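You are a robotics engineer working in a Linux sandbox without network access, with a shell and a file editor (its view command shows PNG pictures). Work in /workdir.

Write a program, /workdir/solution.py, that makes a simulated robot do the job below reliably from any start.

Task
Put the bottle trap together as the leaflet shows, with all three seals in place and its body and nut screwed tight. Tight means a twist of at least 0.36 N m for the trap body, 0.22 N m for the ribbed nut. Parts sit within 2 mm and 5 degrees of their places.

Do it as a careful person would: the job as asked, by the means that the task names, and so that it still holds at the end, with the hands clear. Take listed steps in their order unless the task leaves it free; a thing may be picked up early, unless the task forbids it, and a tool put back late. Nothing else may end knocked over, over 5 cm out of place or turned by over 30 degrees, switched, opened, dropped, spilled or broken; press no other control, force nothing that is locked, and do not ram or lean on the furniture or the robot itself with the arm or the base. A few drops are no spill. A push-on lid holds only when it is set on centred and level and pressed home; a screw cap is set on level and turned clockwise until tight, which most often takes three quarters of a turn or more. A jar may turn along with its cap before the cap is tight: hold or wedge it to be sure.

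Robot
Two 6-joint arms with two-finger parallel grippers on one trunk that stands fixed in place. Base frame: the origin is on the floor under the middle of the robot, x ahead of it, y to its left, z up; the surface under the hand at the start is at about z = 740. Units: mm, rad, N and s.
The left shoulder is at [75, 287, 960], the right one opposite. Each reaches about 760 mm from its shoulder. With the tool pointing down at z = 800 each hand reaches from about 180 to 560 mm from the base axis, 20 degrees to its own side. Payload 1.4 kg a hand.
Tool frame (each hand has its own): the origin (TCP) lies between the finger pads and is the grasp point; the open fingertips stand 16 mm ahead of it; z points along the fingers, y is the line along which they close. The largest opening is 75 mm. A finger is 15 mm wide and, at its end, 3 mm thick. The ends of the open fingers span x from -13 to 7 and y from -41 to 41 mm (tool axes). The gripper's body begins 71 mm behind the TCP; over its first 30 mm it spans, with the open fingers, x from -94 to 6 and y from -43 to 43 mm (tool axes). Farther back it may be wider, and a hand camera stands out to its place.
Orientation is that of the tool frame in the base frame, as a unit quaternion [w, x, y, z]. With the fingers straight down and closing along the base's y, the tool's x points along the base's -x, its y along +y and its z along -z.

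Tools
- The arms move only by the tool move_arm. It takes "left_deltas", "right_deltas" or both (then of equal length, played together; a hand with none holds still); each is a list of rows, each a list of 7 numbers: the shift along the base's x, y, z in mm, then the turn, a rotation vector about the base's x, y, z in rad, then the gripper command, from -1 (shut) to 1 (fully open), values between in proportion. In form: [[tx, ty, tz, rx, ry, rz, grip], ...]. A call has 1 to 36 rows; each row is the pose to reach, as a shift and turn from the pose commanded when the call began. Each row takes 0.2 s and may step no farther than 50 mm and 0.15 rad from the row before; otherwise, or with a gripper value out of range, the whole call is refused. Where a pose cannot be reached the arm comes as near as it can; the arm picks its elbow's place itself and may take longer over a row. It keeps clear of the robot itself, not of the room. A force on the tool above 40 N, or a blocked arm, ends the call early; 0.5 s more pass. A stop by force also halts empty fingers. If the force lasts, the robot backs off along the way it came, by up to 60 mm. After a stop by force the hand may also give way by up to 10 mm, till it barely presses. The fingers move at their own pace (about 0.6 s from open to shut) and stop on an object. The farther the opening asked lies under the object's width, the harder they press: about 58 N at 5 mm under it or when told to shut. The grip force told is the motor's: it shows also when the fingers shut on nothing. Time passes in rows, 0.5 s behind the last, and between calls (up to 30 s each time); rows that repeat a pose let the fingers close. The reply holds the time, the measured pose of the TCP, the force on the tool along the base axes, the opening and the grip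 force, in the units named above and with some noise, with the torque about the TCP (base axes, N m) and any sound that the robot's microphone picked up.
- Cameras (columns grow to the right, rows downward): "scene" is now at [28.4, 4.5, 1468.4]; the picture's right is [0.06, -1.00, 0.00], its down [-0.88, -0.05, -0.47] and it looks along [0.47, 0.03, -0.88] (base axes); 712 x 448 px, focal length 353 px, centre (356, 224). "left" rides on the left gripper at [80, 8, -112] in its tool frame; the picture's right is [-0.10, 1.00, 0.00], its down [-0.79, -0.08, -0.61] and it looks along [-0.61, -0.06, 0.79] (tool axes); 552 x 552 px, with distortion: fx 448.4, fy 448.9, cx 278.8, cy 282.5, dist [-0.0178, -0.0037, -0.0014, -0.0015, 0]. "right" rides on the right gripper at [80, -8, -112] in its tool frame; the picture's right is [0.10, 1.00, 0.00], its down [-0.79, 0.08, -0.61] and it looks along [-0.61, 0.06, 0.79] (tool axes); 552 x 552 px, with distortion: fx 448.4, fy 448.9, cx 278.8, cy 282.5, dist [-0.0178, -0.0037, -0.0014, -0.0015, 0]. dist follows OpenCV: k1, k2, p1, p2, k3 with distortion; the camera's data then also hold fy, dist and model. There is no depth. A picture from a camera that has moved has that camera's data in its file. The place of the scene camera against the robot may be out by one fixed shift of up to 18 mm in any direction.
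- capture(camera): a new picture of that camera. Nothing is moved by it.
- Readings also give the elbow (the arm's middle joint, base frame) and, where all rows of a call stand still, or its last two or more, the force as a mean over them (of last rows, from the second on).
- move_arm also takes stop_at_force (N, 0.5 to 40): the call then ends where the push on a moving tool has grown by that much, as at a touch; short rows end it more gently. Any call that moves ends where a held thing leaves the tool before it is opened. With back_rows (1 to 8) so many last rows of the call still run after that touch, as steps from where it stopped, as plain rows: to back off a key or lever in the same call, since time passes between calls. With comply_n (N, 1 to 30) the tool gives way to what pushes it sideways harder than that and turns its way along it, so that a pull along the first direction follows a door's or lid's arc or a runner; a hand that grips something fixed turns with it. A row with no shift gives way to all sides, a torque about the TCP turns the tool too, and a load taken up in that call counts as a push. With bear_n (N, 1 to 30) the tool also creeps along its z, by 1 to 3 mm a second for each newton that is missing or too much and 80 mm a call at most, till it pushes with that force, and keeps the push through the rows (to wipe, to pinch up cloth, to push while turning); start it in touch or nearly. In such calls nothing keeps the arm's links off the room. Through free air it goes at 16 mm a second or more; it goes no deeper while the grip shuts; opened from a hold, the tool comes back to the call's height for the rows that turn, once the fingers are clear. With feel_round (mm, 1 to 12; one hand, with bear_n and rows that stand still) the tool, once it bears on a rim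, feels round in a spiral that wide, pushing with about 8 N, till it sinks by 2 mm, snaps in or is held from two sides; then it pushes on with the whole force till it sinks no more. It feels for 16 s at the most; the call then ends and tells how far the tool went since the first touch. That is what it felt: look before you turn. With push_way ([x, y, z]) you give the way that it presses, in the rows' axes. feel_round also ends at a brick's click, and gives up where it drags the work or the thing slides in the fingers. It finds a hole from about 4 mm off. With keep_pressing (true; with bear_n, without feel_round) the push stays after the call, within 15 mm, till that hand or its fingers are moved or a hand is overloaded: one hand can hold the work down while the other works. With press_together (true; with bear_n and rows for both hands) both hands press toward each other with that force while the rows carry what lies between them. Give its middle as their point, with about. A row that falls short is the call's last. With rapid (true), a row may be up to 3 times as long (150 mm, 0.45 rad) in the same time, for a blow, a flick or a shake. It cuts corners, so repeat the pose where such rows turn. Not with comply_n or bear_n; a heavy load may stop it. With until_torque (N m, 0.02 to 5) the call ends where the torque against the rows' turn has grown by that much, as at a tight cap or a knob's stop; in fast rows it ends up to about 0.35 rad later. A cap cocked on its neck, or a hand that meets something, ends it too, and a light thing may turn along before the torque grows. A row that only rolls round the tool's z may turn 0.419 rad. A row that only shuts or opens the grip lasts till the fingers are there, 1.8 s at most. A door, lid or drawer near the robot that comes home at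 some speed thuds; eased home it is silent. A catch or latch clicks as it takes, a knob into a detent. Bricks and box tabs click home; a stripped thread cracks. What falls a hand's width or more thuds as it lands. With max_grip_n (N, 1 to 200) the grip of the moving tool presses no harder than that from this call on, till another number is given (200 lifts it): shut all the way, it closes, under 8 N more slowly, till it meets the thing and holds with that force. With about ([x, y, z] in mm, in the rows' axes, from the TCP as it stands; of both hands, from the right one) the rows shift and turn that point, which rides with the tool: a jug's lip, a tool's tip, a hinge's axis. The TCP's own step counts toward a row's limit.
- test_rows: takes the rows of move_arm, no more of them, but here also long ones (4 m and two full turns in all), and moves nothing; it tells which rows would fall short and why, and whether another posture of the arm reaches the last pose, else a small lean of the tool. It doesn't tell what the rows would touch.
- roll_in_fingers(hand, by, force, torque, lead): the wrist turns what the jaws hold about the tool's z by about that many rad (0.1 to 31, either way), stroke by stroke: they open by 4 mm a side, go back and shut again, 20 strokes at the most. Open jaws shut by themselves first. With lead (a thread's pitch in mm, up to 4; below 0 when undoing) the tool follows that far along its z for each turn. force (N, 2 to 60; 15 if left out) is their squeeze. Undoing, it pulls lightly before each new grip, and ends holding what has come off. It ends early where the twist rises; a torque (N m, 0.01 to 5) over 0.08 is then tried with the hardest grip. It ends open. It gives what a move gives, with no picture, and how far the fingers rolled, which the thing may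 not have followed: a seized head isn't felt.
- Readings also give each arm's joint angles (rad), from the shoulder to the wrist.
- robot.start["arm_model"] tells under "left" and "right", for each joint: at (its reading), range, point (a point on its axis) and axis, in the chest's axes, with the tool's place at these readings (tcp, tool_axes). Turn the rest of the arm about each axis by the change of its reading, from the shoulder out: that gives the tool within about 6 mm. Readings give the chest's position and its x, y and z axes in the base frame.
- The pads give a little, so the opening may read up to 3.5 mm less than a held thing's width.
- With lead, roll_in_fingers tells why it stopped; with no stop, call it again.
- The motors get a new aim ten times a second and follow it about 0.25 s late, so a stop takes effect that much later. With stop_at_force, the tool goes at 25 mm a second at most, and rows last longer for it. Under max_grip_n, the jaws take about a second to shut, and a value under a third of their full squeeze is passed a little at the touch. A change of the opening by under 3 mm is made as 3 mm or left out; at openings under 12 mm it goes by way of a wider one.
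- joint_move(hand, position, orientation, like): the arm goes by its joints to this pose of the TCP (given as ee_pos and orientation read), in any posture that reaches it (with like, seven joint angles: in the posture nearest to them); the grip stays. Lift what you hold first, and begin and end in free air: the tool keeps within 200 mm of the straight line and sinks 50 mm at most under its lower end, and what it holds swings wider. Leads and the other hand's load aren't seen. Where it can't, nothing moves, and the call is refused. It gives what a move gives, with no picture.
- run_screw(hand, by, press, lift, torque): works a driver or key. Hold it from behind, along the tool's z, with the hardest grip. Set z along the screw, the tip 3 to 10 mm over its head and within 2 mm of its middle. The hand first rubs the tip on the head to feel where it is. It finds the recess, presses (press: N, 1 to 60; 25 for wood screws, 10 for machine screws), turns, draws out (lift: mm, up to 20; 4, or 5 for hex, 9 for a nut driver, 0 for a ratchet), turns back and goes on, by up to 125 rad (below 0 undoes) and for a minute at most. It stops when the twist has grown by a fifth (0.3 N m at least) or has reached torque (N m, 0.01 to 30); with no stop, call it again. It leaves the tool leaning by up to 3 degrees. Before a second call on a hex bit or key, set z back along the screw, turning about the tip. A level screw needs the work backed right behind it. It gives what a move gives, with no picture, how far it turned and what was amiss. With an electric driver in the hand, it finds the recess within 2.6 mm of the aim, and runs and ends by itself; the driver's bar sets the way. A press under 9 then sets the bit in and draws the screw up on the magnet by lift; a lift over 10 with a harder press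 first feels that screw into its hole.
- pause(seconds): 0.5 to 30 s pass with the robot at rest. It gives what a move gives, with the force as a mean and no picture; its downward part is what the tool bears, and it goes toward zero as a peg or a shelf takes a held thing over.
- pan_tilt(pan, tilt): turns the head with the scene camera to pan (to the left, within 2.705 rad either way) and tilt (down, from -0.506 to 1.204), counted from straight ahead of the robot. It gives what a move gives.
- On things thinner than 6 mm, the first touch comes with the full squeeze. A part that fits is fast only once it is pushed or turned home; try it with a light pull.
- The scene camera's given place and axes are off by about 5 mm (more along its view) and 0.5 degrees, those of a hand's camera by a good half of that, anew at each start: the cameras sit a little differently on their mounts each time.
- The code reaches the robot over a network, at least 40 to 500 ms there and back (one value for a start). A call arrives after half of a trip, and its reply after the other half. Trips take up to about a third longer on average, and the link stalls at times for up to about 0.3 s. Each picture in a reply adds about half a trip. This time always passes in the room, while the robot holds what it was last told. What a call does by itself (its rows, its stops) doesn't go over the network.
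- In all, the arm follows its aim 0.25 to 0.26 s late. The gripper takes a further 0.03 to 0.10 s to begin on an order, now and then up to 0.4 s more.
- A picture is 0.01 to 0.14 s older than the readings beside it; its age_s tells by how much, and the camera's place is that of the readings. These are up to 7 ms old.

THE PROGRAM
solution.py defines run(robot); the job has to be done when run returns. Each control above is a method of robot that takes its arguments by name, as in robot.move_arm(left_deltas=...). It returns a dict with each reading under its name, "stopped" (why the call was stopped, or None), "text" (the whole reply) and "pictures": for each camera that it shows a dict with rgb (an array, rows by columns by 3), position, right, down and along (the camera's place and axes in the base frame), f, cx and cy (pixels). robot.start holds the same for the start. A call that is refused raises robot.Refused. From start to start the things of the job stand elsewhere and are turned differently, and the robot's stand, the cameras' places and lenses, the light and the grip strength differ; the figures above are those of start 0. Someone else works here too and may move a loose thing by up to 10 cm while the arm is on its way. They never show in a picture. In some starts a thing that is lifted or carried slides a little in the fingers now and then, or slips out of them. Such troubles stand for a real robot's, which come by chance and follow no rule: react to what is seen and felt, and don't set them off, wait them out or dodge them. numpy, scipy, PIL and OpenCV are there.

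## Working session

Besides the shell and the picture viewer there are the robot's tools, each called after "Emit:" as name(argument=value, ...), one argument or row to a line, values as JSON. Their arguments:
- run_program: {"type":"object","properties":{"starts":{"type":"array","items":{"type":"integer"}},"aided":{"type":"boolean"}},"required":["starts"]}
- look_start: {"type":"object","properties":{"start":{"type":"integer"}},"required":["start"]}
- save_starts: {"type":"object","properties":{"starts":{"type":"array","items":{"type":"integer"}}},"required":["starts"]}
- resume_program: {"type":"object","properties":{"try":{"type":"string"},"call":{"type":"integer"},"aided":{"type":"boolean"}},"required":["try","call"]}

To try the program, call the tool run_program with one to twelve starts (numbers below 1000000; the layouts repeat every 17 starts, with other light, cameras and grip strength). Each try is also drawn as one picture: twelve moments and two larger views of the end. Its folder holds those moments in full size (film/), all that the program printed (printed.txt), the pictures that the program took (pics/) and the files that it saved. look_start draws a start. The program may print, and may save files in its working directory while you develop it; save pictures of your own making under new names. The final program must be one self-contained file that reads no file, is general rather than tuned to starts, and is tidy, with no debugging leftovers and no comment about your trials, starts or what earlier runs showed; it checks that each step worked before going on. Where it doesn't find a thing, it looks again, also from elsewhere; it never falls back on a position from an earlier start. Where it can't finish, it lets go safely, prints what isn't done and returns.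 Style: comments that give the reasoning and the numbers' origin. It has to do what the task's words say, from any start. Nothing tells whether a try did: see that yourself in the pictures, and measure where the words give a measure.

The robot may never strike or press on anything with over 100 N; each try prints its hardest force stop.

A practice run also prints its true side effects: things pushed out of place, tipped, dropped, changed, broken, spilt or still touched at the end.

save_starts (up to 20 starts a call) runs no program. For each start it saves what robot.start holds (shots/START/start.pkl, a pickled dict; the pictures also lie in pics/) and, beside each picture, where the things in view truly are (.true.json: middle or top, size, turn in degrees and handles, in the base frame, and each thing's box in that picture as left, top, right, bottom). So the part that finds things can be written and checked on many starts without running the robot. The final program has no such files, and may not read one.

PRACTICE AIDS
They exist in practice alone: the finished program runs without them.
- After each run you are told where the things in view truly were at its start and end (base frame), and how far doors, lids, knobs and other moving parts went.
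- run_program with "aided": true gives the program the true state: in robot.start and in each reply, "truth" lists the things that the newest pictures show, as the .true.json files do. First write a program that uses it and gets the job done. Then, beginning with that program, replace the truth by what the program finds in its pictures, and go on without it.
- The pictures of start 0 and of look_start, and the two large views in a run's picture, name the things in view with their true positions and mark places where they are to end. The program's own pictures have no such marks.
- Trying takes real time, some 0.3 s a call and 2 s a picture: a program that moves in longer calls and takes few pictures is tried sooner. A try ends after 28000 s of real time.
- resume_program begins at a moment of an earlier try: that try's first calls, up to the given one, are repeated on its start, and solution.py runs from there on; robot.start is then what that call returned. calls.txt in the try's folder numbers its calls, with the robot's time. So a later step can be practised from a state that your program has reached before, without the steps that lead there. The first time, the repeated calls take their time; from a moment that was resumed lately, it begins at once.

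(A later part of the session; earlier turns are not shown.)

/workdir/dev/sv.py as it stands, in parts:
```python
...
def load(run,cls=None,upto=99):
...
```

```bash
cd /workdir; cat dev/xlib.py dev/devlib.py dev/rp.py dev/fake.py dev/x20.py
```

```text
def best_transfer(rig,part,target,lift=25,tilts=Grasp.TILTS,hands=None):
    best=(-9,)
    for hand in hands or rig.hands:
        for tilt in tilts:
            a=rig.ease_of_grasps(hand,part,part.pose(),tilt,25)
            if a.max()<=0: continue
            b=rig.ease_of_grasps(hand,part,target,tilt,lift)
            s=min(a.max(),b.max())-.25*abs(tilt)
            if s>best[0]:
                G=GRASPS[part.name].poses(tilt)
                k=np.argmax(a+.1*hand.kin.leeway(hand.solve(part.pose()@G)))
                best=(s,hand,G[k],tilt)
    say(rig,'plan',part.name,best[0],best[1].name,best[3]/DEG)
    return best[1],best[2]
def place_roll(rig,hand,part,target,lift,but=()):
    Ts=np.array([target@pose(rotation=R)@inv(part.local) for R in yaws(36)])
    e=np.min([rig.ease(hand,s,GRASPS[part.name].opening,but=[part,*but]) for s in (raised(Ts,3),raised(Ts,lift),Ts@pose(-35*Z))],axis=0)
    k=np.argmax(e+.1*hand.kin.leeway(hand.solve(Ts)))
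    say(rig,'place ease',e[k])
    return Ts[k]
def aimed(hand,part,target):
    P=part.pose()
    return pose(target[:3,3],swing(P[:3,2],target[:3,2])@P[:3,:3])@inv(part.local)
def find_site(rig,part):
    pts=moved(rig.board.pose(),grid(230,90,10))
    room=rig.distance(pts+30*Z,but=[part,rig.board])
    others=np.min([np.linalg.norm((pts-p.pose()[:3,3])[:,:2],axis=1)-p.shape.reach for p in rig.parts.values() if p is not part and p.known],axis=0)
    fit=BOARD.fittings_distance(moved(inv(rig.board.pose()),pts))
    sc=np.minimum(others,90)+np.minimum(fit,50)*2-.3*np.maximum(np.hypot(pts[:,0]-75,np.abs(pts[:,1])-287)-280,0)-.3*np.maximum(330-pts[:,0],0)
    return pts[np.argmax(sc)]
def watch(rig,hand,target):
    other=rig.other(hand)
    cam=hand.eye.pose()[:3,3]-target
    side=unit(np.cross(Z,cam)); side*=np.sign(side[1]*other.side)
    q=rig.viewpoint(other,target,255,side+.6*Z,lambda q:rig.apart(other,q)-15)
    rig.travel(other,q)
    return other

def both(rig,hand,a,b,tag=''):
    for c in (hand,rig.other(hand)):
        r=rig.look(c.name,a,b); D=inv(a.pose())@b.pose()
        say(rig,tag,'look',c.name,r[a],r[b],D[:3,3],D[:2,2]/DEG)
def feel(rig,hand,tag=''):
    say(rig,tag,'z',hand.pose()[2,3],'F',hand.force,'M',(hand.moment*100),'J6 lag %.1f'%((hand.aim-hand.q)[5]/DEG),'open',hand.opening)
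def stroke_start(rig,hand,part):
    G=GRASPS[part.name].poses(0); e=rig.ease_of_grasps(hand,part,part.pose(),0,15); q=hand.solve(part.pose()@G)
    best=(0,0)
    for k in range(24):
        n=0
        while n<23 and e[(k-n)%24]>.15 and (n==0 or abs(q[(k-n)%24,5]-q[(k-n+1)%24,5])<1): n+=1
        best=max(best,(n,k))
    say(rig,'stroke',best,e*10)
    return G[best[1]],(best[0]-1)*15*DEG
def twist(rig,hand,axis,angle,force,step=.12,**kw):
    T=hand.pose(); n=int(abs(angle)/step)+1
    Ts=np.array([axis@pose(rotation=turn(-Z*angle*(k+1)/n))@inv(axis)@T for k in range(n)])
    q=hand.solve(Ts)
    aim=q+hand.trim+hand.kin.jacobian(q).swapaxes(1,2)@np.r_[-axis[:3,2]*force/1000,0,0,0]/hand.STIFFNESS
    return rig.drive({hand:np.vstack([aim,aim[-1:]])},**kw)
ROLLS=np.array([pose(rotation=R) for R in yaws(24)])
SIDE=pose(-8*Z,turn(Y*np.pi/2)@DOWN)@pose(-9*Z)
if SIDE[2,0]<0: SIDE=pose(-8*Z,turn(-Y*np.pi/2)@DOWN)@pose(-9*Z)
def station(rig,A,height):
    B=rig.other(A); s=A.side
    Cs=np.array([pose((x,-s*y,z),turn(Z*s*az*DEG)@turn(Y*lean*DEG)) for x in (340,380,420) for y in (0,40,80) for z in (900,940,980) for lean in (50,65) for az in (105,120,135)])
    TA=Cs[:,None]@ROLLS@pose(height*Z,DOWN); TB=Cs[:,None]@ROLLS@SIDE
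    ea=np.sort(np.minimum(A.kin.leeway(A.solve(TA)),rig.ease(A,TA,70)),axis=1)[:,-13]
    eb=np.minimum(np.minimum(B.kin.leeway(B.solve(TB)),rig.ease(B,TB,75)),B.kin.leeway(B.solve(TB@pose(-70*Z))))
    sc=np.minimum(ea,eb.max(axis=1)); k=sc.argmax(); j=eb[k].argmax()
    say(rig,'station',sc[k],Cs[k][:3,3],Cs[k][:3,2])
    return Cs[k]@ROLLS[j]
def roll_rows(hand,axis,T,angles):
    return hand.solve(np.array([axis@pose(rotation=turn(-Z*b))@inv(axis)@T for b in angles]))
def torque(rig,axis):
    return np.array([h.moment@axis[:3,2] for h in rig.hands])*100
def rel(a,b):
    D=inv(a.pose())@b.pose(); return np.r_[D[:3,3],D[:2,2]/DEG]
def hover(rig,hand,part,base,heights,tol=.6):
    for h in heights:
        both(rig,hand,base,part)
        rig.settle(hand,aimed(hand,part,base.pose()@pose(h*Z)),tol if h==heights[-1] else 1.5)
    both(rig,hand,base,part)
def fetch(rig,part,base,h,lift=25,**kw):
    target=base.pose()@pose(h*Z)
    hand,G=best_transfer(rig,part,target,**kw)
    rig.pick(hand,part,G,lift); tru(rig,part.name)
    T=place_roll(rig,hand,part,target,25)
    rig.travel(hand,hand.solve(raised(T,20)),[T])
    watch(rig,hand,base.pose()[:3,3]+(h-part.shape.half)*Z)
    return hand
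def to_station(rig,A,cup,top):
    B=rig.other(A); h=(inv(cup.pose())@A.pose())[2,3]
    C=station(rig,A,h)
    TA=C@ROLLS@pose(h*Z,DOWN); q=A.solve(TA); ok=A.kin.leeway(q)>.1
    k=np.argmax(np.where(ok,q[:,5],-9))
    rig.travel(A,q[k])
    TB=lambda:pose(cup.pose()[:3,3],swing(C[:3,2],cup.pose()[:3,2])@C[:3,:3])@SIDE
    B.grip=1
    rig.follow({B:rig.route(B,B.solve(TB()@pose(-70*Z)))})
    for s in (35,0):
        both(rig,B,cup,top)
        rig.settle(B,TB()@pose(-s*Z),2 if s else 1.2,back=-TB()[:3,2])
    rig.fingers(B,0,max_grip_n=200); feel(rig,A,'A'); feel(rig,B,'B')

# ---- development only
import pickle,time,os,traceback
np.set_printoptions(precision=1,suppress=True,linewidth=200)
NAMES={'trap cup':'cup','cup seal':'seal','trap body':'body','dip tube':'tube','cone washer':'cone','ribbed nut':'nut','inlet pipe':'pipe','flat washer':'washer','trap parts board':'board'}
SS=np.array([1,1,1,DEG,DEG,DEG])
def LOG(*a):
    with open('log.txt','a') as f: print(*[round(float(x),2) if isinstance(x,(float,np.floating)) else x for x in a],file=f)
class Recorder:
    def __init__(s,robot,limit=900,keep=True):
        s.r=robot; s.start=robot.start; s.n=0; s.limit=limit; s.truth={}; s.t=0; s.t0=time.time(); s.keep=keep; s.Refused=robot.Refused
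        s.note('start',{},robot.start)
    def note(s,name,kw,r):
        s.t=r.get('time_s',s.t)
        for t in r.get('truth',[]):
            if t['name'] in NAMES: s.truth[NAMES[t['name']]]=dict(t,n=s.n)
        if s.keep:
            with open('replies.pkl','ab') as f: pickle.dump((name,kw,dict(r)),f)
        ex=[l for l in r.get('text','').split('\n') if l and not l.startswith(('left_','right_','chest','head','time_s','left joints','right joints'))]
        if ex and name not in('capture','start'): LOG('   TEXT',s.n,ex)
    def __getattr__(s,name):
        if name.startswith('__') or name=='r': raise AttributeError(name)
        def call(**kw):
            s.n+=1
            if s.n>s.limit: raise SystemExit('too many calls')
            r=getattr(s.r,name)(**kw); s.note(name,kw,r); return r
        return call
def say(rig,*a): LOG('[%d %.0f/%.0f]'%(rig.robot.n,rig.robot.t,time.time()-rig.robot.t0),*a)
Rig.log=say
def truepose(n,t):
    if n=='board': return pose(t['centre'][:2]+[750],turn(Z*t['yaw']*DEG))
    R=turn(Z*t['yaw']*DEG)@turn(X*t['tilt']*DEG)
    return pose(t['centre']-13.5*R[:,0]*(n=='body'),R)
def priors(rig):
    tr=rig.robot.truth
    D=rig.board.pose()@inv(truepose('board',tr['board']))
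    for n,p in rig.parts.items():
        if n in tr:
            T=D@truepose(n,tr[n]); p.reset(GROUND,T,level_spread(T,4,1 if n=='body' else .5,3 if n=='body' else .3,3)); p.found=True
def tru(rig,*names):
    say(rig,'TRUTH',*['%s %s tilt %s yaw %s @%d;'%(n,t['centre'],t['tilt'],t['yaw'],t['n']) for n in names for t in [rig.robot.truth[n]]])
_mask=Rig.mask
def _keep(self,picture):
    _mask(self,picture); self.last_picture=picture
Rig.mask=_keep
_look=Rig.look
def _looked(self,camera,*things,**kw):
    r=_look(self,camera,*things,**kw); P=self.last_picture
    im=np.clip(P.rgb*(150/max(np.percentile(P.rgb,90),1)),0,255).astype(np.uint8); im=cv2.resize(im,None,fx=2,fy=2)
    view=inv(P.eye.pose())
    for t in [self.board,*self.parts.values()]:
        if t.known:
            for u,v in Outline(P,t.shape,view@t.pose(),self.blockers(view,t)).pixels:
                cv2.circle(im,(int(round(2*u+.5)),int(round(2*v+.5))),1,(0,255,0) if r.get(t) else (255,0,255),-1)
    cv2.imwrite('o%03d.jpg'%self.robot.n,im[:,:,::-1],[1,85])
    with open('looks.pkl','ab') as f: pickle.dump(dict(n=self.robot.n,camera=camera,f=P.f,centre=P.centre,rgb=P.rgb.astype(np.float16),free=np.packbits(P.free),poses={k:view@t.pose() for k,t in self.parts.items() if t.known},quality={t.name:q for t,q in r.items()}),f)
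    return r
Rig.look=_looked
def frames(rig):
    d={'ground':GROUND,'board':rig.board,'leaflet':rig.leaflet,**rig.parts}
    for h in rig.hands: d.update({h.name:h,h.name+'_base':h.base})
    d.update({k+'_eye':e for k,e in rig.eyes.items()})
    return d
def checkpoint(rig):
    F=frames(rig); name={id(v):k for k,v in F.items()}
    def pack(o): return {k:('@',name[id(v)]) if id(v) in name else v for k,v in vars(o).items() if id(v) in name or isinstance(v,(np.ndarray,float,int,bool,np.floating,np.bool_))}
    st={k:pack(o) for k,o in F.items()}; st['rig']=pack(rig)
    pickle.dump((st,rig.world.cov,rig.robot.n,rig.robot.truth),open('cp%03d.pkl'%rig.robot.n,'wb')); say(rig,'CHECKPOINT')
def restore(cls,robot,folder,call,limit=900):
    st,cov,n,truth=pickle.load(open('/workdir/runs/%s/cp%03d.pkl'%(folder,call),'rb'))
    k=folder.split('start')[1]; first=pickle.load(open('/workdir/runs/%s/start.pkl'%folder,'rb'))
    rec=Recorder(robot,limit); rec.start=first; rec.n=n; rec.truth=truth
    pickle.dump(first,open('start.pkl','wb'))
    rig=cls(rec); F=frames(rig); F['rig']=rig
    for k,d in st.items():
        for a,v in d.items(): setattr(F[k],a,F[v[1]] if isinstance(v,tuple) else v)
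    rig.world.cov=cov
    for h in rig.hands: h.tool=None
    return rig
def fresh(cls,robot,limit=900):
    pickle.dump(dict(robot.start),open('start.pkl','wb'))
    return cls(Recorder(robot,limit))
# offline: replay the replies of a run
import glob,pickle,sys,time
for _f in sorted(glob.glob('/workdir/src/*.py'))+['/workdir/dev/devlib.py']: exec(compile(open(_f).read(),_f,'exec'))
def LOG(*a): print(*[round(float(x),2) if isinstance(x,(float,np.floating)) else x for x in a])
def replies(p):
    f=open('/workdir/runs/%s/replies.pkl'%p,'rb'); L=[]
    while True:
        try: L.append(pickle.load(f))
        except EOFError: return L
class Replay:
    class Refused(Exception): pass
    def __init__(s,run): s.L=replies(run); s.start=s.L[0][2]; s.k=0
    def __getattr__(s,name):
        def call(**kw):
            s.k+=1
            assert s.L[s.k][0]==name,(s.k,name,s.L[s.k][0])
            return s.L[s.k][2]
        return call
def sheet(ims,n,name):
    ims=list(ims)
    while len(ims)%n: ims.append(ims[0]*0)
    cv2.imwrite('/workdir/pics/'+name,np.vstack([np.hstack(ims[i:i+n]) for i in range(0,len(ims),n)])[:,:,::-1].astype(np.uint8))
Rig.look=_look
def offline(folder,call,cls=None):
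    class R: start={}; Refused=Exception
    cwd=os.getcwd(); os.chdir('/tmp')
    rig=restore(cls or Handler,R,folder,call); os.chdir(cwd); return rig
# a kinematic stand-in for the robot: no pictures beyond the start's
import pickle
class Fake:
    class Refused(Exception): pass
    def __init__(s,k):
        s.start=pickle.load(open(f'/workdir/shots/{k}/start.pkl','rb')); s.last=dict(s.start)
        s.kin={h:Kinematics(s.start['arm_model'][h],np.array([0,0,960.])) for h in('left','right')}
        s.cmd={h:s.kin[h].forward(np.array(s.start[h+'_joint angles'])[JOINTS])[0] for h in s.kin}; s.t=0
    def move_arm(s,**kw):
        s.last=dict(s.last,stopped=None,text='')
        for h in s.kin:
            if h+'_deltas' in kw:
                rows=np.array(kw[h+'_deltas']); assert len(rows)<=36
                d=np.diff(np.vstack([np.zeros(7),rows]),axis=0)
                assert np.linalg.norm(d[:,:3],axis=1).max()<=50
                Rs=[np.eye(3)]+[turn(r[3:6]) for r in rows]
                assert max(np.linalg.norm(turn_of(b@a.T)) for a,b in zip(Rs,Rs[1:]))<.15
                T=s.cmd[h]; s.cmd[h]=pose(T[:3,3]+rows[-1,:3],Rs[-1]@T[:3,:3])
                q=np.zeros(7); q[JOINTS]=s.kin[h].inverse(s.cmd[h]); s.last[h+'_joint angles']=q.tolist(); n=len(rows)
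                s.last[h+'_grip_width']=37.5*(rows[-1,6]+1)
        s.t+=n*.2+.9; s.last['time_s']=s.t
        return s.last
    def pan_tilt(s,**kw): return s.last
    def capture(s,camera): return {'pictures':{camera:s.start['pictures'][camera]}}
def run(robot):
    rig=fresh(Handler,robot,90)
    try:
        rig.begin()
        rig.find(list(rig.parts.values()))
    except Exception:
        print(traceback.format_exc()[-900:])
    checkpoint(rig)
    B=inv(truepose('board',rig.robot.truth['board']))
    for n,p in rig.parts.items():
        if n in rig.robot.truth and p.known:
            t=rig.robot.truth[n]; L=inv(rig.board.pose())@p.pose(); W=B@truepose(n,t)
            say(rig,'ERR',n,(L-W)[:3,3],'tilt %.0f vs %s'%(angle_between(L[:3,2],Z)/DEG,t['tilt']),'axis %.0f'%(angle_between(L[:3,2],W[:3,2])/DEG))
    import resource; say(rig,'MEM',resource.getrusage(0).ru_maxrss/1e3,'CPU',time.process_time())
```

```bash
cd /workdir; for i in 3 4 5 6 7 8 9 10 11 12 13; do echo "#### x$i"; cat dev/x$i.py; done
```

```text
#### x3
def run(robot):
    rig=fresh(Handler,robot,200)
    rig.begin()
    out=[]
    for h in rig.hands: rig.travel(h,h.solve(pose([430,h.side*230,865],DOWN if h.side>0 else turn(Z*.7)@turn(Y*-.5)@DOWN)))
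    base={h:h.pose() for h in rig.hands}
    V=[(8,8,0),(8,8,0,0,0),(8,8,4,0),(8,8,6,4,2,0),(8,8,5,3.5,2.3,1.1,0),(8,8,4,2,1,.5,.2,0),(20,20,0),(20,20,12,6,2,0,0),(0,)]
    for m,hs in enumerate(V):
        for k in range(9):
            rig.drive({h:h.solve(np.array([raised(base[h],z) for z in hs])) for h in rig.hands})
            for h in rig.hands: out.append((m,k,h.name,(h.pose()-base[h])@[0,0,0,1],gap(base[h],h.pose())[3:]/DEG,np.array(rig.reply[h.name+'_joint angles'])[JOINTS]-h.aim))
    pickle.dump((V,out),open('out.pkl','wb'))
#### x4
def run(robot):
    rig=restore(Handler,robot,'014_start13',64,200)
    try:
        P=rig.parts; cup,seal,body=P['cup'],P['seal'],P['body']; L,R=rig.hands
        cup.doubt(spread_of((4,4,0),0)); seal.reset(cup,pose(17.4*Z),spread_of(.4,.5))
        both(rig,L,cup,seal)
        target=cup.pose()@pose(68*Z)
        hand,G=best_transfer(rig,body,target)
        rig.pick(hand,body,G,40); tru(rig,'body')
        T=place_roll(rig,hand,body,target,25)
        rig.travel(hand,hand.solve(raised(T,20)),[T])
        o=watch(rig,hand,cup.pose()[:3,3]+45*Z)
        for h in (10,4):
            both(rig,hand,cup,body)
            rig.settle(hand,aimed(hand,body,cup.pose()@pose((68+h)*Z)),.6 if h<5 else 1.5)
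        both(rig,hand,cup,body); tru(rig,'cup','body')
        checkpoint(rig)
        for h in (-3,-9,-15,-21):
            rig.glide(hand,aimed(hand,body,cup.pose()@pose((68+h)*Z)),speed=30,free=False); feel(rig,hand,h)
            say(rig,(inv(cup.pose())@body.pose())[:3,3])
            if hand.force[2]>4: break
        body.doubt(spread_of(1,1.5)); cup.doubt(spread_of((1,1,0),0))
        both(rig,hand,cup,body); tru(rig,'cup','body')
        rig.release(hand,body,cup,65); cup.doubt(spread_of((1,1,0),0))
        both(rig,hand,cup,body); tru(rig,'cup','body')
        checkpoint(rig)
    except Exception:
        print(traceback.format_exc()[-900:])
#### x5
def run(robot):
    rig=restore(Handler,robot,'016_start13',99,200)
    try:
        P=rig.parts; cup,seal,body=P['cup'],P['seal'],P['body']; L,R=rig.hands; hand=L
        body.doubt(spread_of(2,3))
        both(rig,L,cup,body)
        G,span=stroke_start(rig,hand,body)
        rig.park(R)
        grasp=GRASPS['body']; T=body.pose()@G
        hand.grip=grasp.opening/37.5-1
        rig.travel(hand,hand.solve(T@pose(-35*Z)),[T])
        rig.look(hand.name,cup,body)
        rig.settle(hand,body.pose()@G,.8)
        rig.fingers(hand,0,max_grip_n=200); feel(rig,hand,'gripped')
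        checkpoint(rig)
        axis=cup.pose(); T0=hand.pose()
        body.hang(hand,spread_of(.5,1))
        rig.lean(hand,T0,-Z*8); feel(rig,hand,'lean 8')
        rig.look(hand.name,cup,body); tru(rig,'cup','body')
        a=0
        while a<span-.3:
            a+=.5
            Ts=np.array([axis@pose(rotation=turn(-Z*b))@inv(axis)@T0 for b in np.linspace(a-.5,a,6)[1:]])
            q=hand.solve(Ts); aim=q+hand.trim+hand.kin.jacobian(q).swapaxes(1,2)@np.r_[-Z*8/1000,0,0,0]/hand.STIFFNESS
            st=rig.drive({hand:np.vstack([aim,aim[-1:],aim[-1:]])}); feel(rig,hand,'a %.0f %s'%(a/DEG,st))
            cup.doubt(spread_of((1,1,0),0)); body.doubt(spread_of(.5,2))
            rig.look(hand.name,cup,body); tru(rig,'cup','body'); say(rig,'off axis',(inv(axis)@body.pose())[:3,3])
            if st: break
        checkpoint(rig)
    except Exception:
        print(traceback.format_exc()[-900:])
#### x6
def run(robot):
    rig=restore(Handler,robot,'017_start13',124,200)
    try:
        P=rig.parts; cup,seal,body=P['cup'],P['seal'],P['body']; A,B=rig.hands
        rig.relax(A)
        D=inv(cup.pose())@body.pose(); D=pose(64.3*Z,swing(D[:3,2],Z)@D[:3,:3])
        cup.reset(body,inv(D),spread_of(.5,1))
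        rig.glide(A,raised(A.pose(),15))
        say(rig,rig.look(A.name,cup,body)[cup]); tru(rig,'cup','body')
        C=station(rig,A,114)
        # start of a stroke
        TA=C@ROLLS@pose((inv(cup.pose())@A.pose())[2,3]*Z,DOWN); q=A.solve(TA); ok=A.kin.leeway(q)>.1
        k=np.argmin(np.where(ok,q[:,5],9)); say(rig,'J6',q[:,5]/DEG,ok)
        if (A.solve(C@ROLLS[k-1]@pose(114*Z,DOWN))-q[k])[5]<0: k=np.argmax(np.where(ok,q[:,5],-9))
        rig.travel(A,q[k])
        TB=lambda:pose(cup.pose()[:3,3],swing(C[:3,2],cup.pose()[:3,2])@C[:3,:3])@SIDE
        B.grip=1
        goal=B.solve(TB()@pose(-70*Z)); rig.follow({B:rig.route(B,goal)})
        for s in (35,0):
            both(rig,B,cup,body)
            rig.settle(B,TB()@pose(-s*Z),2 if s else 1,back=-TB()[:3,2])
        both(rig,B,cup,body); checkpoint(rig)
        rig.fingers(B,0,max_grip_n=200); feel(rig,A,'A'); feel(rig,B,'B')
        cup.hang(B,spread_of(1,1.5)); body.doubt(spread_of(1,1.5))
        both(rig,B,cup,body); tru(rig,'cup','body'); checkpoint(rig)
        axis=body.pose(); T0=A.pose(); a=0
        while True:
            q=roll_rows(A,axis,T0,a+np.array([.1,.2,.3,.4,.4,.4])); a+=.4
            if A.kin.leeway(q[-1])<0: break
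            st=rig.drive({A:q+A.trim},until_torque=.3)
            say(rig,'a %.0f'%(a/DEG),st,'tq',torque(rig,axis),'lag %.1f'%((A.aim-A.q)[5]/DEG),'FA',A.force,'FB',B.force,'gap',(inv(cup.pose())@body.pose())[:3,3])
            if st: break
        body.doubt(spread_of(1,1.5));both(rig,B,cup,body); tru(rig,'cup','body')
        checkpoint(rig)
    except Exception:
        print(traceback.format_exc()[-900:])
#### x7
def run(robot):
    rig=restore(Handler,robot,'018_start13',155,260)
    try:
        P=rig.parts; cup,seal,body=P['cup'],P['seal'],P['body']; A,B=rig.hands
        D=inv(cup.pose())@body.pose(); D=pose(62.3*Z,swing(D[:3,2],Z)@D[:3,:3])
        for stroke in range(2):
            rig.relax(A); rig.fingers(A,64); body.hang(cup,spread_of(1,1.5))
            both(rig,B,cup,body)
            P0=body.pose(); T=A.pose(); T=pose(P0[:3,3]+P0[:3,2]*(28+7+9),swing(T[:3,2],-P0[:3,2])@T[:3,:3])
            q=roll_rows(A,P0,T,-np.arange(0,4.2,.05)); n=np.argmax(A.kin.leeway(q[10:])<.08)+10
            rig.follow({A:np.vstack([A.q,q[:n]])})
            rig.fingers(A,0,max_grip_n=200); body.hang(A,spread_of(1,1.5))
            both(rig,B,cup,body); tru(rig,'cup','body'); checkpoint(rig)
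            axis=body.pose(); T0=A.pose(); a=0; tq=0
            while True:
                d=.3 if tq<12 else .08
                q=roll_rows(A,axis,T0,a+d*np.array([.33,.66,1,1,1])); a+=d
                if A.kin.leeway(q[-1])<0: break
                st=rig.drive({A:q+A.trim}); t=torque(rig,axis); tq=t[0]
                say(rig,'a %.0f'%(a/DEG),st,'tq',t,'lag %.1f'%((A.aim-A.q)[5]/DEG),'B',(B.aim-B.q)/DEG,'FA',A.force,'FB',B.force)
                if st or tq>200: break
                if 45<tq<70 or rig.robot.n%5==0: body.doubt(spread_of(.5,1)); both(rig,B,cup,body); tru(rig,'cup','body'); checkpoint(rig)
            if st or tq>200: break
        both(rig,B,cup,body); tru(rig,'cup','body')
    except Exception:
        print(traceback.format_exc()[-900:])
#### x8
def run(robot):
    rig=restore(Handler,robot,'019_start13',215,330)
    try:
        P=rig.parts; cup,seal,body,tube=P['cup'],P['seal'],P['body'],P['tube']; A,B=rig.hands
        rig.relax(A); rig.relax(B); feel(rig,A); feel(rig,B)
        rig.fingers(B,75)
        cup.reset(body,pose(-59.5*Z),spread_of((.2,.2,.5),.3)); body.doubt(spread_of(1,1.5))
        rig.glide(B,B.pose()@pose(-70*Z))
        both(rig,B,cup,body)
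        rig.park(B)
        target=pose((365,315,777+59.5))
        T=place_roll(rig,A,body,target,25,but=[cup,seal])
        rig.travel(A,A.solve(raised(T,25)),[T])
        rig.look(A.name,body)
        for h in (5,0): rig.glide(A,raised(aimed(A,body,target),h-1.5),free=h>0); feel(rig,A)
        rig.release(A,body,GROUND,65)
        rig.look(A.name,body,cup); tru(rig,'cup','body'); say(rig,body.pose()[:3,3],body.pose()[:3,2]*57)
        checkpoint(rig)
        hand=fetch(rig,tube,body,41+48.4+3)
        hover(rig,hand,tube,body,(95,84,77))
        tru(rig,'body','tube'); checkpoint(rig)
        for h in (70,62,50,30,10,0):
            rig.glide(hand,aimed(hand,tube,body.pose()@pose(h*Z)),speed=30,free=False); feel(rig,hand,h); say(rig,rel(body,tube))
            if rel(body,tube)[2]>h+6: break
        body.doubt(spread_of((1,1,0),0)); tube.doubt(spread_of(1,1.5))
        both(rig,hand,body,tube); tru(rig,'body','tube'); checkpoint(rig)
    except Exception:
        print(traceback.format_exc()[-900:])
#### x9
def run(robot):
    rig=restore(Handler,robot,'020_start13',262,380)
    try:
        P=rig.parts; cup,seal,body,tube,cone=P['cup'],P['seal'],P['body'],P['tube'],P['cone']; A,B=rig.hands
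        rig.release(A,tube,body,56); tube.doubt(spread_of((0,0,8),0)); body.doubt(spread_of((1,1,0),0))
        both(rig,A,body,tube); tru(rig,'body','tube'); checkpoint(rig)
        hand=fetch(rig,cone,body,41+3.8+2)
        hover(rig,hand,cone,body,(54,47))
        tru(rig,'body','cone'); checkpoint(rig)
        for h in (44,41):
            rig.glide(hand,aimed(hand,cone,body.pose()@pose(h*Z)),speed=30,free=False); feel(rig,hand,h); say(rig,rel(body,cone))
        both(rig,hand,body,cone); tru(rig,'body','cone'); checkpoint(rig)
        rig.release(hand,cone,body,12); body.doubt(spread_of((1,1,0),0))
        both(rig,hand,body,cone); tru(rig,'body','cone','tube'); checkpoint(rig)
    except Exception:
        print(traceback.format_exc()[-900:])
#### x10
def run(robot):
    rig=restore(Handler,robot,'021_start13',299,480)
    try:
        P=rig.parts; cup,seal,body,tube,cone,nut=[P[k] for k in 'cup seal body tube cone nut'.split()]; A,B=rig.hands
        tube.reset(body,pose(-11.5*Z),spread_of(.2,.2)); cone.reset(body,pose(41.2*Z),spread_of(.3,.5))
        hand=fetch(rig,nut,body,45+9.3+2)
        hover(rig,hand,nut,body,(63,57))
        tru(rig,'body','nut'); checkpoint(rig)
        for h in (52,47,42):
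            rig.glide(hand,aimed(hand,nut,body.pose()@pose(h*Z)),speed=30,free=False); feel(rig,hand,h); say(rig,rel(body,nut))
        both(rig,hand,body,nut); tru(rig,'body','nut')
        rig.release(hand,nut,body,67); body.doubt(spread_of((1,1,0),0))
        both(rig,hand,body,nut); tru(rig,'body','cone','nut'); checkpoint(rig)
        G,span=stroke_start(rig,A,nut)
        rig.park(B); T=nut.pose()@G
        rig.travel(A,A.solve(T@pose(-35*Z)),[T]); rig.look(A.name,body,nut)
        rig.settle(A,nut.pose()@G,.8)
        rig.fingers(A,0,max_grip_n=200); feel(rig,A,'gripped'); checkpoint(rig)
        axis=body.pose(); T0=A.pose(); nut.hang(A,spread_of(.5,1))
        rig.lean(A,T0,-Z*6); feel(rig,A,'lean')
        a=0
        while a<span-.6:
            q=roll_rows(A,axis,T0,a+np.arange(1,9)*.1); a+=.8
            aim=q+A.trim+A.kin.jacobian(q).swapaxes(1,2)@np.r_[-Z*6/1000,0,0,0]/A.STIFFNESS
            st=rig.drive({A:np.vstack([aim,aim[-1:]])}); feel(rig,A,'a %.0f %s'%(a/DEG,st))
            body.doubt(spread_of((1,1,0),(0,0,20))); nut.doubt(spread_of(.5,2))
            rig.look(A.name,body,nut); tru(rig,'body','nut'); say(rig,'off axis',rel(body,nut))
            if st: break
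        checkpoint(rig)
        rig.relax(A); rig.glide(A,raised(A.pose(),8)); rig.look(A.name,body,nut); tru(rig,'body','nut'); checkpoint(rig)
    except Exception:
        print(traceback.format_exc()[-900:])
#### x11
def run(robot):
    rig=restore(Handler,robot,'022_start13',351,480)
    try:
        P=rig.parts; cup,seal,body,tube,cone,nut=[P[k] for k in 'cup seal body tube cone nut'.split()]; A,B=rig.hands
        D=inv(nut.pose())@body.pose(); body.reset(nut,pose(-44*Z,swing(D[:3,2],Z)@D[:3,:3]),spread_of((.3,.3,1),(.5,.5,3)))
        rig.glide(A,raised(A.pose(),10)); rig.look(A.name,nut,body)
        to_station(rig,A,cup,nut)
        body.hang(B,spread_of(1,1.5)); nut.doubt(spread_of(1,1.5)); both(rig,B,body,nut); checkpoint(rig)
        for stroke in range(4):
            axis=nut.pose(); T0=A.pose()
            q=roll_rows(A,axis,T0,np.arange(1,72)*.06); n=np.argmax(A.kin.leeway(q[5:])<.05)+5
            q0=A.q; st=rig.drive({A:q[:n]+A.trim},until_torque=.2)
            say(rig,'stroke',n*.06/DEG,(q0-A.q)[5]/DEG,st,torque(rig,axis),rel(body,nut)); nut.doubt(spread_of(1,1.5)); both(rig,B,body,nut); tru(rig,'nut','body')
            if st: break
            rig.relax(A); rig.fingers(A,68); nut.hang(body,spread_of(1,1.5)); rig.look(A.name,nut,body)
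            P0=nut.pose(); T=A.pose(); T=pose(P0[:3,3]+P0[:3,2]*(-4+7+9),swing(T[:3,2],-P0[:3,2])@T[:3,:3])
            q=roll_rows(A,P0,T,-np.arange(0,4.2,.05)); n=np.argmax(A.kin.leeway(q[10:])<.08)+10
            rig.follow({A:np.vstack([A.q,q[:n]])})
            rig.fingers(A,0,max_grip_n=200); nut.hang(A,spread_of(1,1.5)); rig.look(A.name,nut,body)
        checkpoint(rig)
        axis=nut.pose(); T0=A.pose()
        for k in range(1,14):
            q=roll_rows(A,axis,T0,[k*.04]*3)
            st=rig.drive({A:q+A.trim}); t=torque(rig,axis)
            say(rig,'a %.1f'%(k*.04/DEG),st,'tq',t,'lag %.1f'%((A.aim-A.q)[5]/DEG),'FA',A.force,'FB',B.force)
            if 35<t[0]<55: checkpoint(rig)
            if st: break
        both(rig,B,body,nut); tru(rig,'nut','body','cup')
    except Exception:
        print(traceback.format_exc()[-900:])
#### x12
def run(robot):
    rig=restore(Handler,robot,'023_start13',401,520)
    try:
        P=rig.parts; cup,seal,body,tube,cone,nut,pipe=[P[k] for k in 'cup seal body tube cone nut pipe'.split()]; A,B=rig.hands
        rig.relax(A); rig.relax(B)
        rig.fingers(B,75)
        body.hang(A,spread_of(1.5,1.5)); nut.reset(body,pose(38.4*Z),spread_of((.2,.2,.5),.3))
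        rig.glide(B,B.pose()@pose(-70*Z))
        both(rig,B,body,nut)
        rig.park(B)
        target=pose((365,315,777+59.5))
        Ts=np.array([target@pose(rotation=R)@inv(body.local) for R in yaws(36)]); T=Ts[np.argmax(A.kin.leeway(A.solve(Ts))+np.minimum(0,rig.ease(A,raised(Ts,25),67)))]
        rig.travel(A,A.solve(raised(T,25)),[T])
        rig.look(A.name,body)
        for h in (5,0): rig.glide(A,raised(aimed(A,body,target),h-1.5),free=h>0); feel(rig,A)
        rig.release(A,body,GROUND,70)
        rig.look(A.name,body,nut); tru(rig,'nut','body'); say(rig,body.pose()[:3,3],body.pose()[:3,2]*57)
        checkpoint(rig)
        hand=fetch(rig,pipe,body,47.7+41.4+3)
        hover(rig,hand,pipe,body,(100,93))
        tru(rig,'body','pipe'); checkpoint(rig)
        for h in (86,80,74,68):
            rig.glide(hand,aimed(hand,pipe,body.pose()@pose(h*Z)),speed=30,free=False); feel(rig,hand,h); say(rig,rel(body,pipe))
            if rel(body,pipe)[2]>h+3: break
        both(rig,hand,body,pipe); tru(rig,'body','pipe'); checkpoint(rig)
        for f in (4,8,12,16,20,25):
            rig.lean(hand,aimed(hand,pipe,body.pose()@pose(rel(body,pipe)[2]*Z)),-Z*f); feel(rig,hand,'f %d'%f); say(rig,rel(body,pipe))
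            body.doubt(spread_of((.5,.5,0),.3)); pipe.doubt(spread_of(.5,1)); rig.look(B.name,body,pipe); tru(rig,'body','pipe'); checkpoint(rig)
    except Exception:
        print(traceback.format_exc()[-900:])
#### x13
def run(robot):
    rig=restore(Handler,robot,'024_start13',445,520)
    try:
        P=rig.parts; body,nut,pipe,washer=[P[k] for k in 'body nut pipe washer'.split()]; A,B=rig.hands
        rig.release(A,pipe,body,66); body.doubt(spread_of((1,1,0),.3))
        both(rig,A,body,pipe); tru(rig,'body','pipe'); checkpoint(rig)
        hand=fetch(rig,washer,pipe,41.3+2.3+2)
        hover(rig,hand,washer,pipe,(53,46))
        tru(rig,'pipe','washer'); checkpoint(rig)
        for h in (42.5,):
            rig.glide(hand,aimed(hand,washer,pipe.pose()@pose(h*Z)),speed=30,free=False); feel(rig,hand,h); say(rig,rel(pipe,washer))
        both(rig,hand,pipe,washer); tru(rig,'pipe','washer'); checkpoint(rig)
        rig.release(hand,washer,pipe,12); body.doubt(spread_of((1,1,0),0)); washer.doubt(spread_of((1,1,4),(5,5,0)))
        both(rig,hand,pipe,washer); tru(rig,'body','pipe','washer'); checkpoint(rig)
    except Exception:
        print(traceback.format_exc()[-900:])
```

View /workdir/start0/pics/000_scene.png

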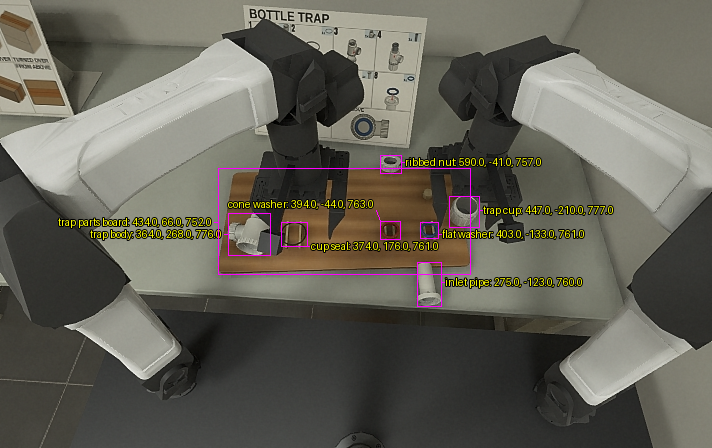

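```bash
cd /workdir; ls runs | tail -40; ls runs/025_start13 | head -50; cat runs/025_start13/log.txt | head -120
```

```text
013_start13
013_start4
013_start9
014_start12
014_start13
014_start4
014_start9
015_start12
015_start4
016_start13
017_start13
018_start13
019_start13
020_start13
021_start13
022_start13
023_start13
024_start13
025_start13
026_start17
026_start18
026_start19
026_start20
026_start22
026_start23
026_start24
026_start25
026_start28
026_start31
026_start32
026_start33
027_start17
027_start19
027_start20
027_start23
027_start24
027_start25
027_start31
027_start32
027_start33
calls.txt
cp450.pkl
cp475.pkl
cp478.pkl
cp483.pkl
film
film.png
log.txt
looks.pkl
o449.jpg
o450.jpg
o453.jpg
o456.jpg
o462.jpg
o465.jpg
o466.jpg
o470.jpg
o471.jpg
o474.jpg
o475.jpg
o477.jpg
o478.jpg
o482.jpg
o483.jpg
pics
printed.txt
replies.pkl
solution.py
start.pkl
[449 752/11]  look left None 0.67 [-0.2 -2.3 69.6] [0.2 0.4]
[450 752/13]  look right 0.7 0.69 [ 0.4 -1.1 70.2] [0.1 0.1]
[450 752/13] TRUTH body [368.0, 321.0, 836.0] tilt 0 yaw 90.0 @450; pipe [369.0, 309.0, 906.0] tilt 0 yaw 160.0 @450;
[450 752/13] CHECKPOINT
[450 752/13] plan washer 0.93 left -15.0
[453 761/26] look 0.9
[454 763/29] settle [2.  0.  0.9]
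[455 765/31] settle [0.7 0.2 1.7]
[456 765/32] look 0.89
[457 767/34] settle [-0.1  0.3 -1.4]
[458 769/35] settle [-0.6  1.4 -1.8]
[459 771/36] settle [-0.3  0.5 -0.5]
[460 772/39] gripped 6.6 28.3
[462 774/44] held 0.9 [ 1.3 -0.5  1.7  2.6  0.1 -0.1]
[462 774/44] TRUTH washer [391.0, -99.0, 785.0] tilt 2 yaw -90.0 @462;
[462 774/44] place ease 1.0
[465 784/65]  look left 0.67 0.83 [-3.6  0.5 63.4] [0.6 0. ]
[466 784/69]  look right 0.65 0.78 [-3.   0.7 64.2] [ 0.3 -0.2]
[467 787/73] settle [ 0.7 -1.5  0.5]
[468 789/76] settle [1.6 0.5 2.2]
[469 790/79] settle [-1.   0.3  0.1]
[470 790/81]  look left 0.67 0.79 [ 1.2 -0.5 52.9] [0.1 0.1]
[471 790/84]  look right 0.6 0.82 [ 1.3 -0.5 53. ] [-0.   0.1]
[472 793/86] settle [0.2 1.  1.5]
[473 795/88] settle [0.3 0.3 0.2]
[474 795/90]  look left 0.68 0.82 [ 0.1 -0.7 46. ] [-0.2  0. ]
[475 795/93]  look right 0.52 0.71 [ 0.  -0.8 45.8] [-0.2  0.1]
[475 795/93] TRUTH pipe [369.0, 309.0, 906.0] tilt 0 yaw 160.0 @475; washer [369.0, 309.0, 952.0] tilt 0 yaw -8.0 @475;
[475 795/93] CHECKPOINT
[476 798/96] 42.5 z 963.69 F [-3.   0.9 -1.1] M [-8. -2. -5.] J6 lag -0.2 open 6.6
[476 798/96] [-1.3  0.3 43.1  0.3  0. ]
[477 798/98]  look left 0.7 0.87 [-1.3 -0.1 43.4] [ 0.5 -0.2]
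[478 798/102]  look right 0.52 0.78 [-1.1 -0.1 43.7] [ 0.5 -0.3]
[478 798/102] TRUTH pipe [369.0, 308.0, 906.0] tilt 1 yaw 160.0 @478; washer [370.0, 308.0, 950.0] tilt 1 yaw -8.0 @478;
[478 798/102] CHECKPOINT
[482 804/116]  look left 0.7 0.7 [-1.6 -1.2 37. ] [-2.7 -1.9]
[483 804/118]  look right 0.64 0.65 [-0.8 -0.9 38. ] [-1.7 -1.8]
[483 804/118] TRUTH body [368.0, 321.0, 836.0] tilt 0 yaw 90.0 @483; pipe [369.0, 309.0, 906.0] tilt 0 yaw 161.0 @483; washer [369.0, 308.0, 944.0] tilt 0 yaw -8.0 @483;
[483 804/118] CHECKPOINT
```

View /workdir/runs/025_start13/film.png

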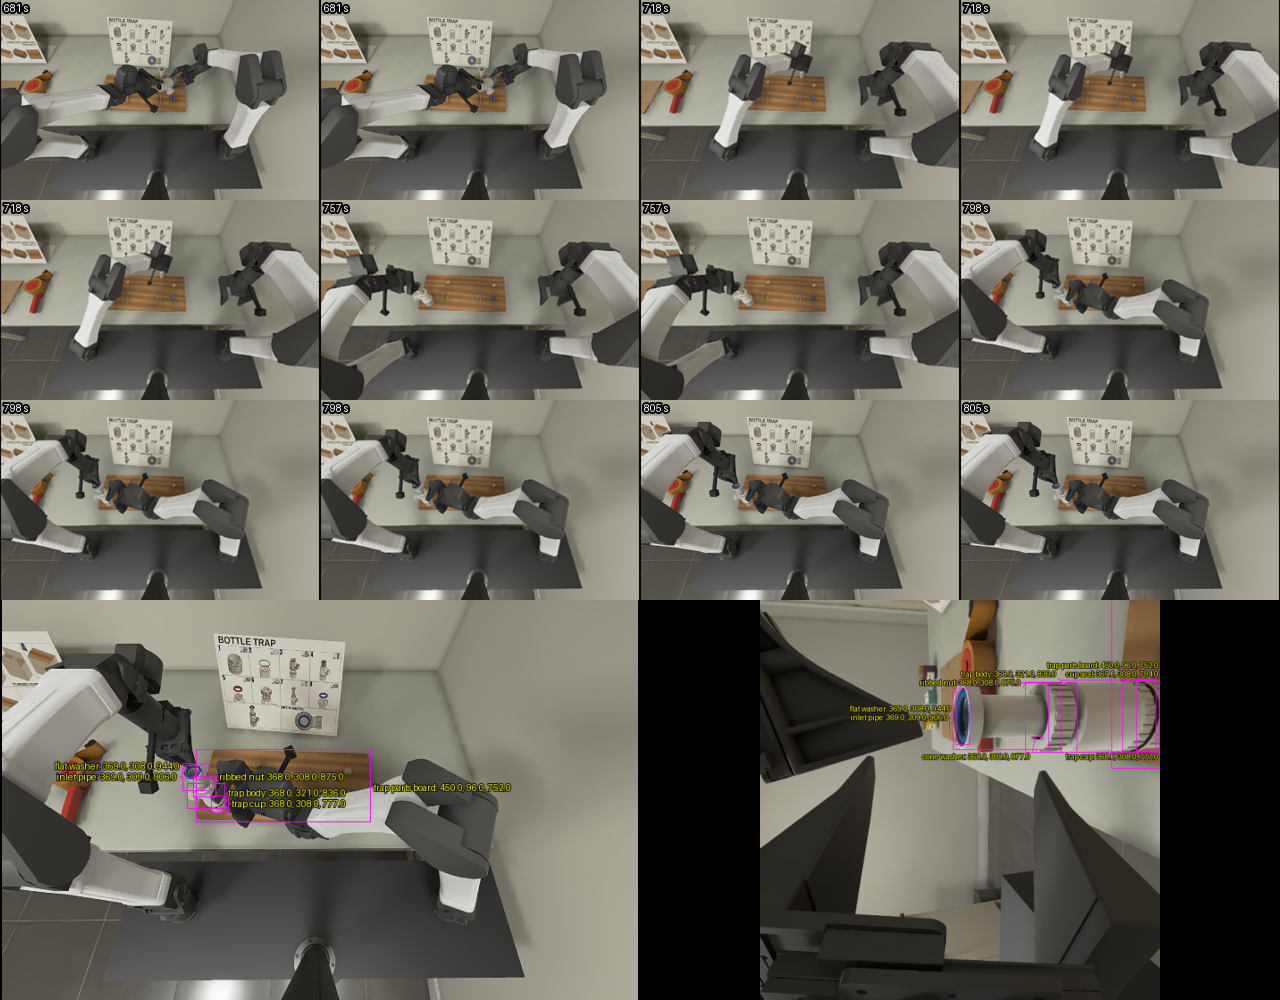

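```bash
cd /workdir; ls pics shots | head -80; cat dev/sv.py dev/t31.py dev/pics.py dev/ov.py dev/rd.py; python - <<'E'
import json,glob
for k in range(17):
    T={}
    for f in glob.glob(f'shots/{k}/pics/*.true.json'):
        d=json.load(open(f))
        for t in (d if isinstance(d,list) else d.get('things',d)):
            T[t['name']]=t
    print(k,'; '.join('%s %s t%s y%s'%(n.split()[-1] if n!='cone washer' else 'cone',[int(v) for v in t['centre']],t.get('tilt'),int(t['yaw'])) for n,t in T.items() if n in ('trap cup','trap body','dip tube','ribbed nut','inlet pipe','trap parts board')))
E
```

```text
pics:
a.png
all0.png
all1.png
all2.png
b.png
c.png
cup.png
f_left.png
f_right.png
leaf_a.png
leaf_b.png
leaf_c.png
nut.png
pipe.png

shots:
0
1
10
11
12
13
14
15
16
2
3
4
5
6
7
8
9
# offline survey replay
exec(open('/workdir/dev/rp.py').read())
def load(run,cls=None,upto=99):
    L=replies(run)
    class R:
        start=L[0][2]; Refused=Exception; n=0; t=0; t0=time.time()
    rig=(cls or Finder)(R); rig.calibrate_mounts(); pics=[]; truth={}
    for name,kw,r in L[:upto+1]:
        for t in r.get('truth',[]):
            if t['name'] in NAMES and NAMES[t['name']] not in truth: truth[NAMES[t['name']]]=t
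        if name in('move_arm','pan_tilt'): rig.take_reply(r)
        if name=='capture':
            c=kw['camera']; R.capture=lambda camera:r; P=rig.picture(c)
            if c=='scene':
                rig.find_board(P); rig.find_leaflet(P); scene=P
            else:
                rig.measure(P,rig.board,.3); P.view=inv(P.eye.pose())@rig.board.pose(); P.maps={}; P.slopes={}; pics.append(P)
    B=inv(truepose('board',truth['board']))
    return rig,scene,pics,{n:B@truepose(n,t) for n,t in truth.items()}
exec(open('/workdir/dev/sv.py').read())
import resource
for run in sys.argv[1:]:
    rig,scene,pics,TT=load(run,upto=31); B=rig.board.pose()
    tiles=grid(360,180,90); tiles[box_distance(tiles[:,:2],-BOARD.HALF,BOARD.HALF)>0,2]=-10; tiles=moved(B,tiles)
    for n in 'body cup tube pipe nut'.split():
        part=rig.parts[n]; t0=time.process_time(); G=[]; done=[]
        for P in pics:
            G=rig.revise(G,[P]+done,[part],False,tiles); done=[P]+done[:5]
        out=[]
        for g in G[:4]:
            L=inv(B)@g.pose; w=min(TT,key=lambda m:np.linalg.norm((TT[m]-L)[:3,3])); d=np.linalg.norm((TT[w]-L)[:3,3])
            out.append('%.2f %s %.0fmm %.0fdeg'%(g.score(),w if d<60 else '-',d,angle_between(TT[w][:3,2],L[:3,2])/DEG))
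        print(run,n,'%.1fs'%(time.process_time()-t0),' | '.join(out[:4]))
print(resource.getrusage(0).ru_maxrss/1e3,edges_from.cache_info())
exec(open('/workdir/dev/rp.py').read())
# pics.py size run:n,n,n ...
S=int(sys.argv[1]); ims=[]
for a in sys.argv[2:]:
    run,ns=a.split(':'); L=replies(run); off=int(open(f'/workdir/runs/{run}/off').read()) if os.path.exists(f'/workdir/runs/{run}/off') else 0
    for n in map(int,ns.split(',')):
        p=list(L[n-off][2]['pictures'].values())[0]['rgb'].astype(np.float32)
        im=cv2.resize(np.clip(p*170/np.percentile(p,90),0,255).astype(np.uint8),(S,S),interpolation=cv2.INTER_AREA)
        cv2.putText(im,str(n),(5,20),0,.7,(255,255,0),2); ims.append(im)
sheet(ims,min(len(ims),1500//S),'a.png')
import sys,cv2,numpy as np
# ov.py run n1 n2 ... [crop] : sheet of overlays
run=sys.argv[1]; ims=[]
for a in sys.argv[2:]:
    n,*c=a.split(':'); im=cv2.imread(f'/workdir/runs/{run}/o{int(n):03d}.jpg')
    if c:
        x,y,w=map(int,c[0].split(',')); im=im[y:y+w,x:x+w]
    im=cv2.resize(im,(500,500),interpolation=cv2.INTER_AREA); cv2.putText(im,n,(5,20),0,.7,(0,255,255),2); ims.append(im)
while len(ims)%3 and len(ims)>3: ims.append(ims[0]*0)
cv2.imwrite('/workdir/pics/a.png',np.vstack([np.hstack(ims[i:i+3]) for i in range(0,len(ims),3)]))
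exec(open('/workdir/dev/rp.py').read())
run,h,a,b=sys.argv[1],sys.argv[2],int(sys.argv[3]),int(sys.argv[4])
L=replies(run); off=int(sys.argv[5]) if len(sys.argv)>5 else 0
for k,(n,kw,r) in enumerate(L):
    k+=off
    if a<=k<=b and h+'_ee_pos' in r:
        d=kw.get(h+'_deltas')
        print(k,n[:5],'%.1f'%r['time_s'],len(d) if d else '',np.array(d[-1][:3]) if d else '',r[h+'_ee_pos'],'F',r[h+'_ft_force'],'M',r[h+'_moment'],r[h+'_grip_width'],r[h+'_finger_force'],r['stopped'] or '')
0 cup [447, -210, 777] t0 y-107; tube [522, 172, 798] t0 y132; pipe [275, -123, 760] t84 y-79; body [364, 268, 776] t93 y84; nut [590, -41, 757] t17 y-166; board [434, 66, 752] t0 y-85
1 cup [474, -28, 777] t0 y-57; tube [234, -38, 798] t0 y170; pipe [436, -248, 791] t0 y-157; body [404, 124, 779] t93 y-63; nut [264, -293, 759] t0 y14; board [345, -24, 752] t0 y-84
2 cup [295, 143, 777] t0 y-113; tube [405, 174, 798] t0 y169; pipe [392, -138, 791] t0 y28; body [491, 130, 773] t90 y-67; nut [370, 330, 759] t0 y-31; board [355, 135, 752] t0 y-96
3 cup [441, 15, 777] t0 y102; tube [580, 266, 757] t88 y-88; pipe [204, -35, 755] t90 y90; body [544, 108, 773] t90 y-18; nut [529, 15, 759] t0 y58; board [396, 60, 752] t0 y-90
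4 cup [513, 58, 777] t0 y-72; tube [583, 277, 798] t0 y-157; pipe [360, 66, 791] t0 y-160; body [391, 322, 776] t93 y107; nut [316, -46, 759] t0 y156; board [451, 81, 752] t0 y-94
5 cup [516, -108, 777] t0 y129; tube [473, 304, 757] t88 y3; pipe [322, -51, 791] t0 y99; body [480, 129, 777] t93 y-89; nut [510, -272, 759] t0 y-132; board [411, -39, 752] t0 y-87
6 cup [468, 1, 777] t0 y92; tube [518, -247, 798] t0 y-139; pipe [323, -19, 791] t0 y-172; body [538, 268, 770] t107 y147; nut [592, 1, 758] t19 y-165; board [449, -32, 752] t0 y-93
7 cup [548, 113, 774] t21 y-171; tube [208, -95, 755] t90 y-81; pipe [444, 9, 791] t0 y50; body [471, 225, 775] t90 y20; nut [535, -88, 758] t19 y-38; board [395, -42, 752] t0 y-92
8 cup [406, 152, 777] t0 y-68; tube [212, -100, 798] t0 y176; pipe [206, -242, 791] t0 y-5; body [471, -53, 775] t81 y-118; nut [418, -184, 759] t0 y122; board [334, -110, 752] t0 y-90
9 cup [518, 172, 777] t0 y156; tube [399, 20, 798] t0 y-100; pipe [524, -272, 791] t0 y-16; body [380, 222, 776] t93 y125; nut [560, -89, 759] t0 y81; board [431, -25, 752] t0 y-84
10 cup [413, -181, 774] t19 y49; tube [307, 104, 798] t0 y127; pipe [483, 144, 791] t0 y12; body [453, 325, 776] t93 y-171; nut [385, 89, 759] t0 y-100; board [379, 112, 752] t0 y-86
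11 cup [558, 138, 777] t0 y-15; tube [587, 61, 798] t0 y87; pipe [358, -146, 791] t0 y59; body [332, 168, 772] t82 y82; nut [350, 262, 758] t20 y106; board [481, 114, 752] t0 y-93
12 cup [539, 19, 777] t0 y159; tube [553, 124, 798] t0 y149; pipe [371, -262, 791] t0 y-132; body [389, 241, 776] t93 y-178; nut [338, -115, 759] t0 y-141; board [454, 14, 752] t0 y-82
13 cup [397, 102, 777] t0 y-68; tube [543, 111, 798] t0 y164; pipe [576, -29, 791] t0 y153; body [564, 287, 776] t93 y-40; nut [496, 45, 759] t0 y168; board [450, 96, 752] t0 y-92
14 cup [301, -126, 774] t22 y145; tube [363, -33, 798] t0 y-173; pipe [473, -186, 791] t0 y53; body [466, 90, 776] t93 y87; nut [578, -43, 759] t0 y107; board [442, -10, 752] t0 y-87
15 cup [470, 127, 773] t17 y26; tube [219, -170, 798] t0 y56; pipe [231, -11, 791] t0 y176; body [358, 136, 776] t93 y11; nut [394, -17, 759] t0 y131; board [334, -6, 752] t0 y-83
16 cup [474, 20, 777] t0 y104; tube [360, -88, 798] t0 y-110; pipe [235, -34, 791] t0 y-116; body [390, 253, 776] t93 y-122; nut [201, -241, 758] t20 y129; board [344, 2, 752] t0 y-91
```

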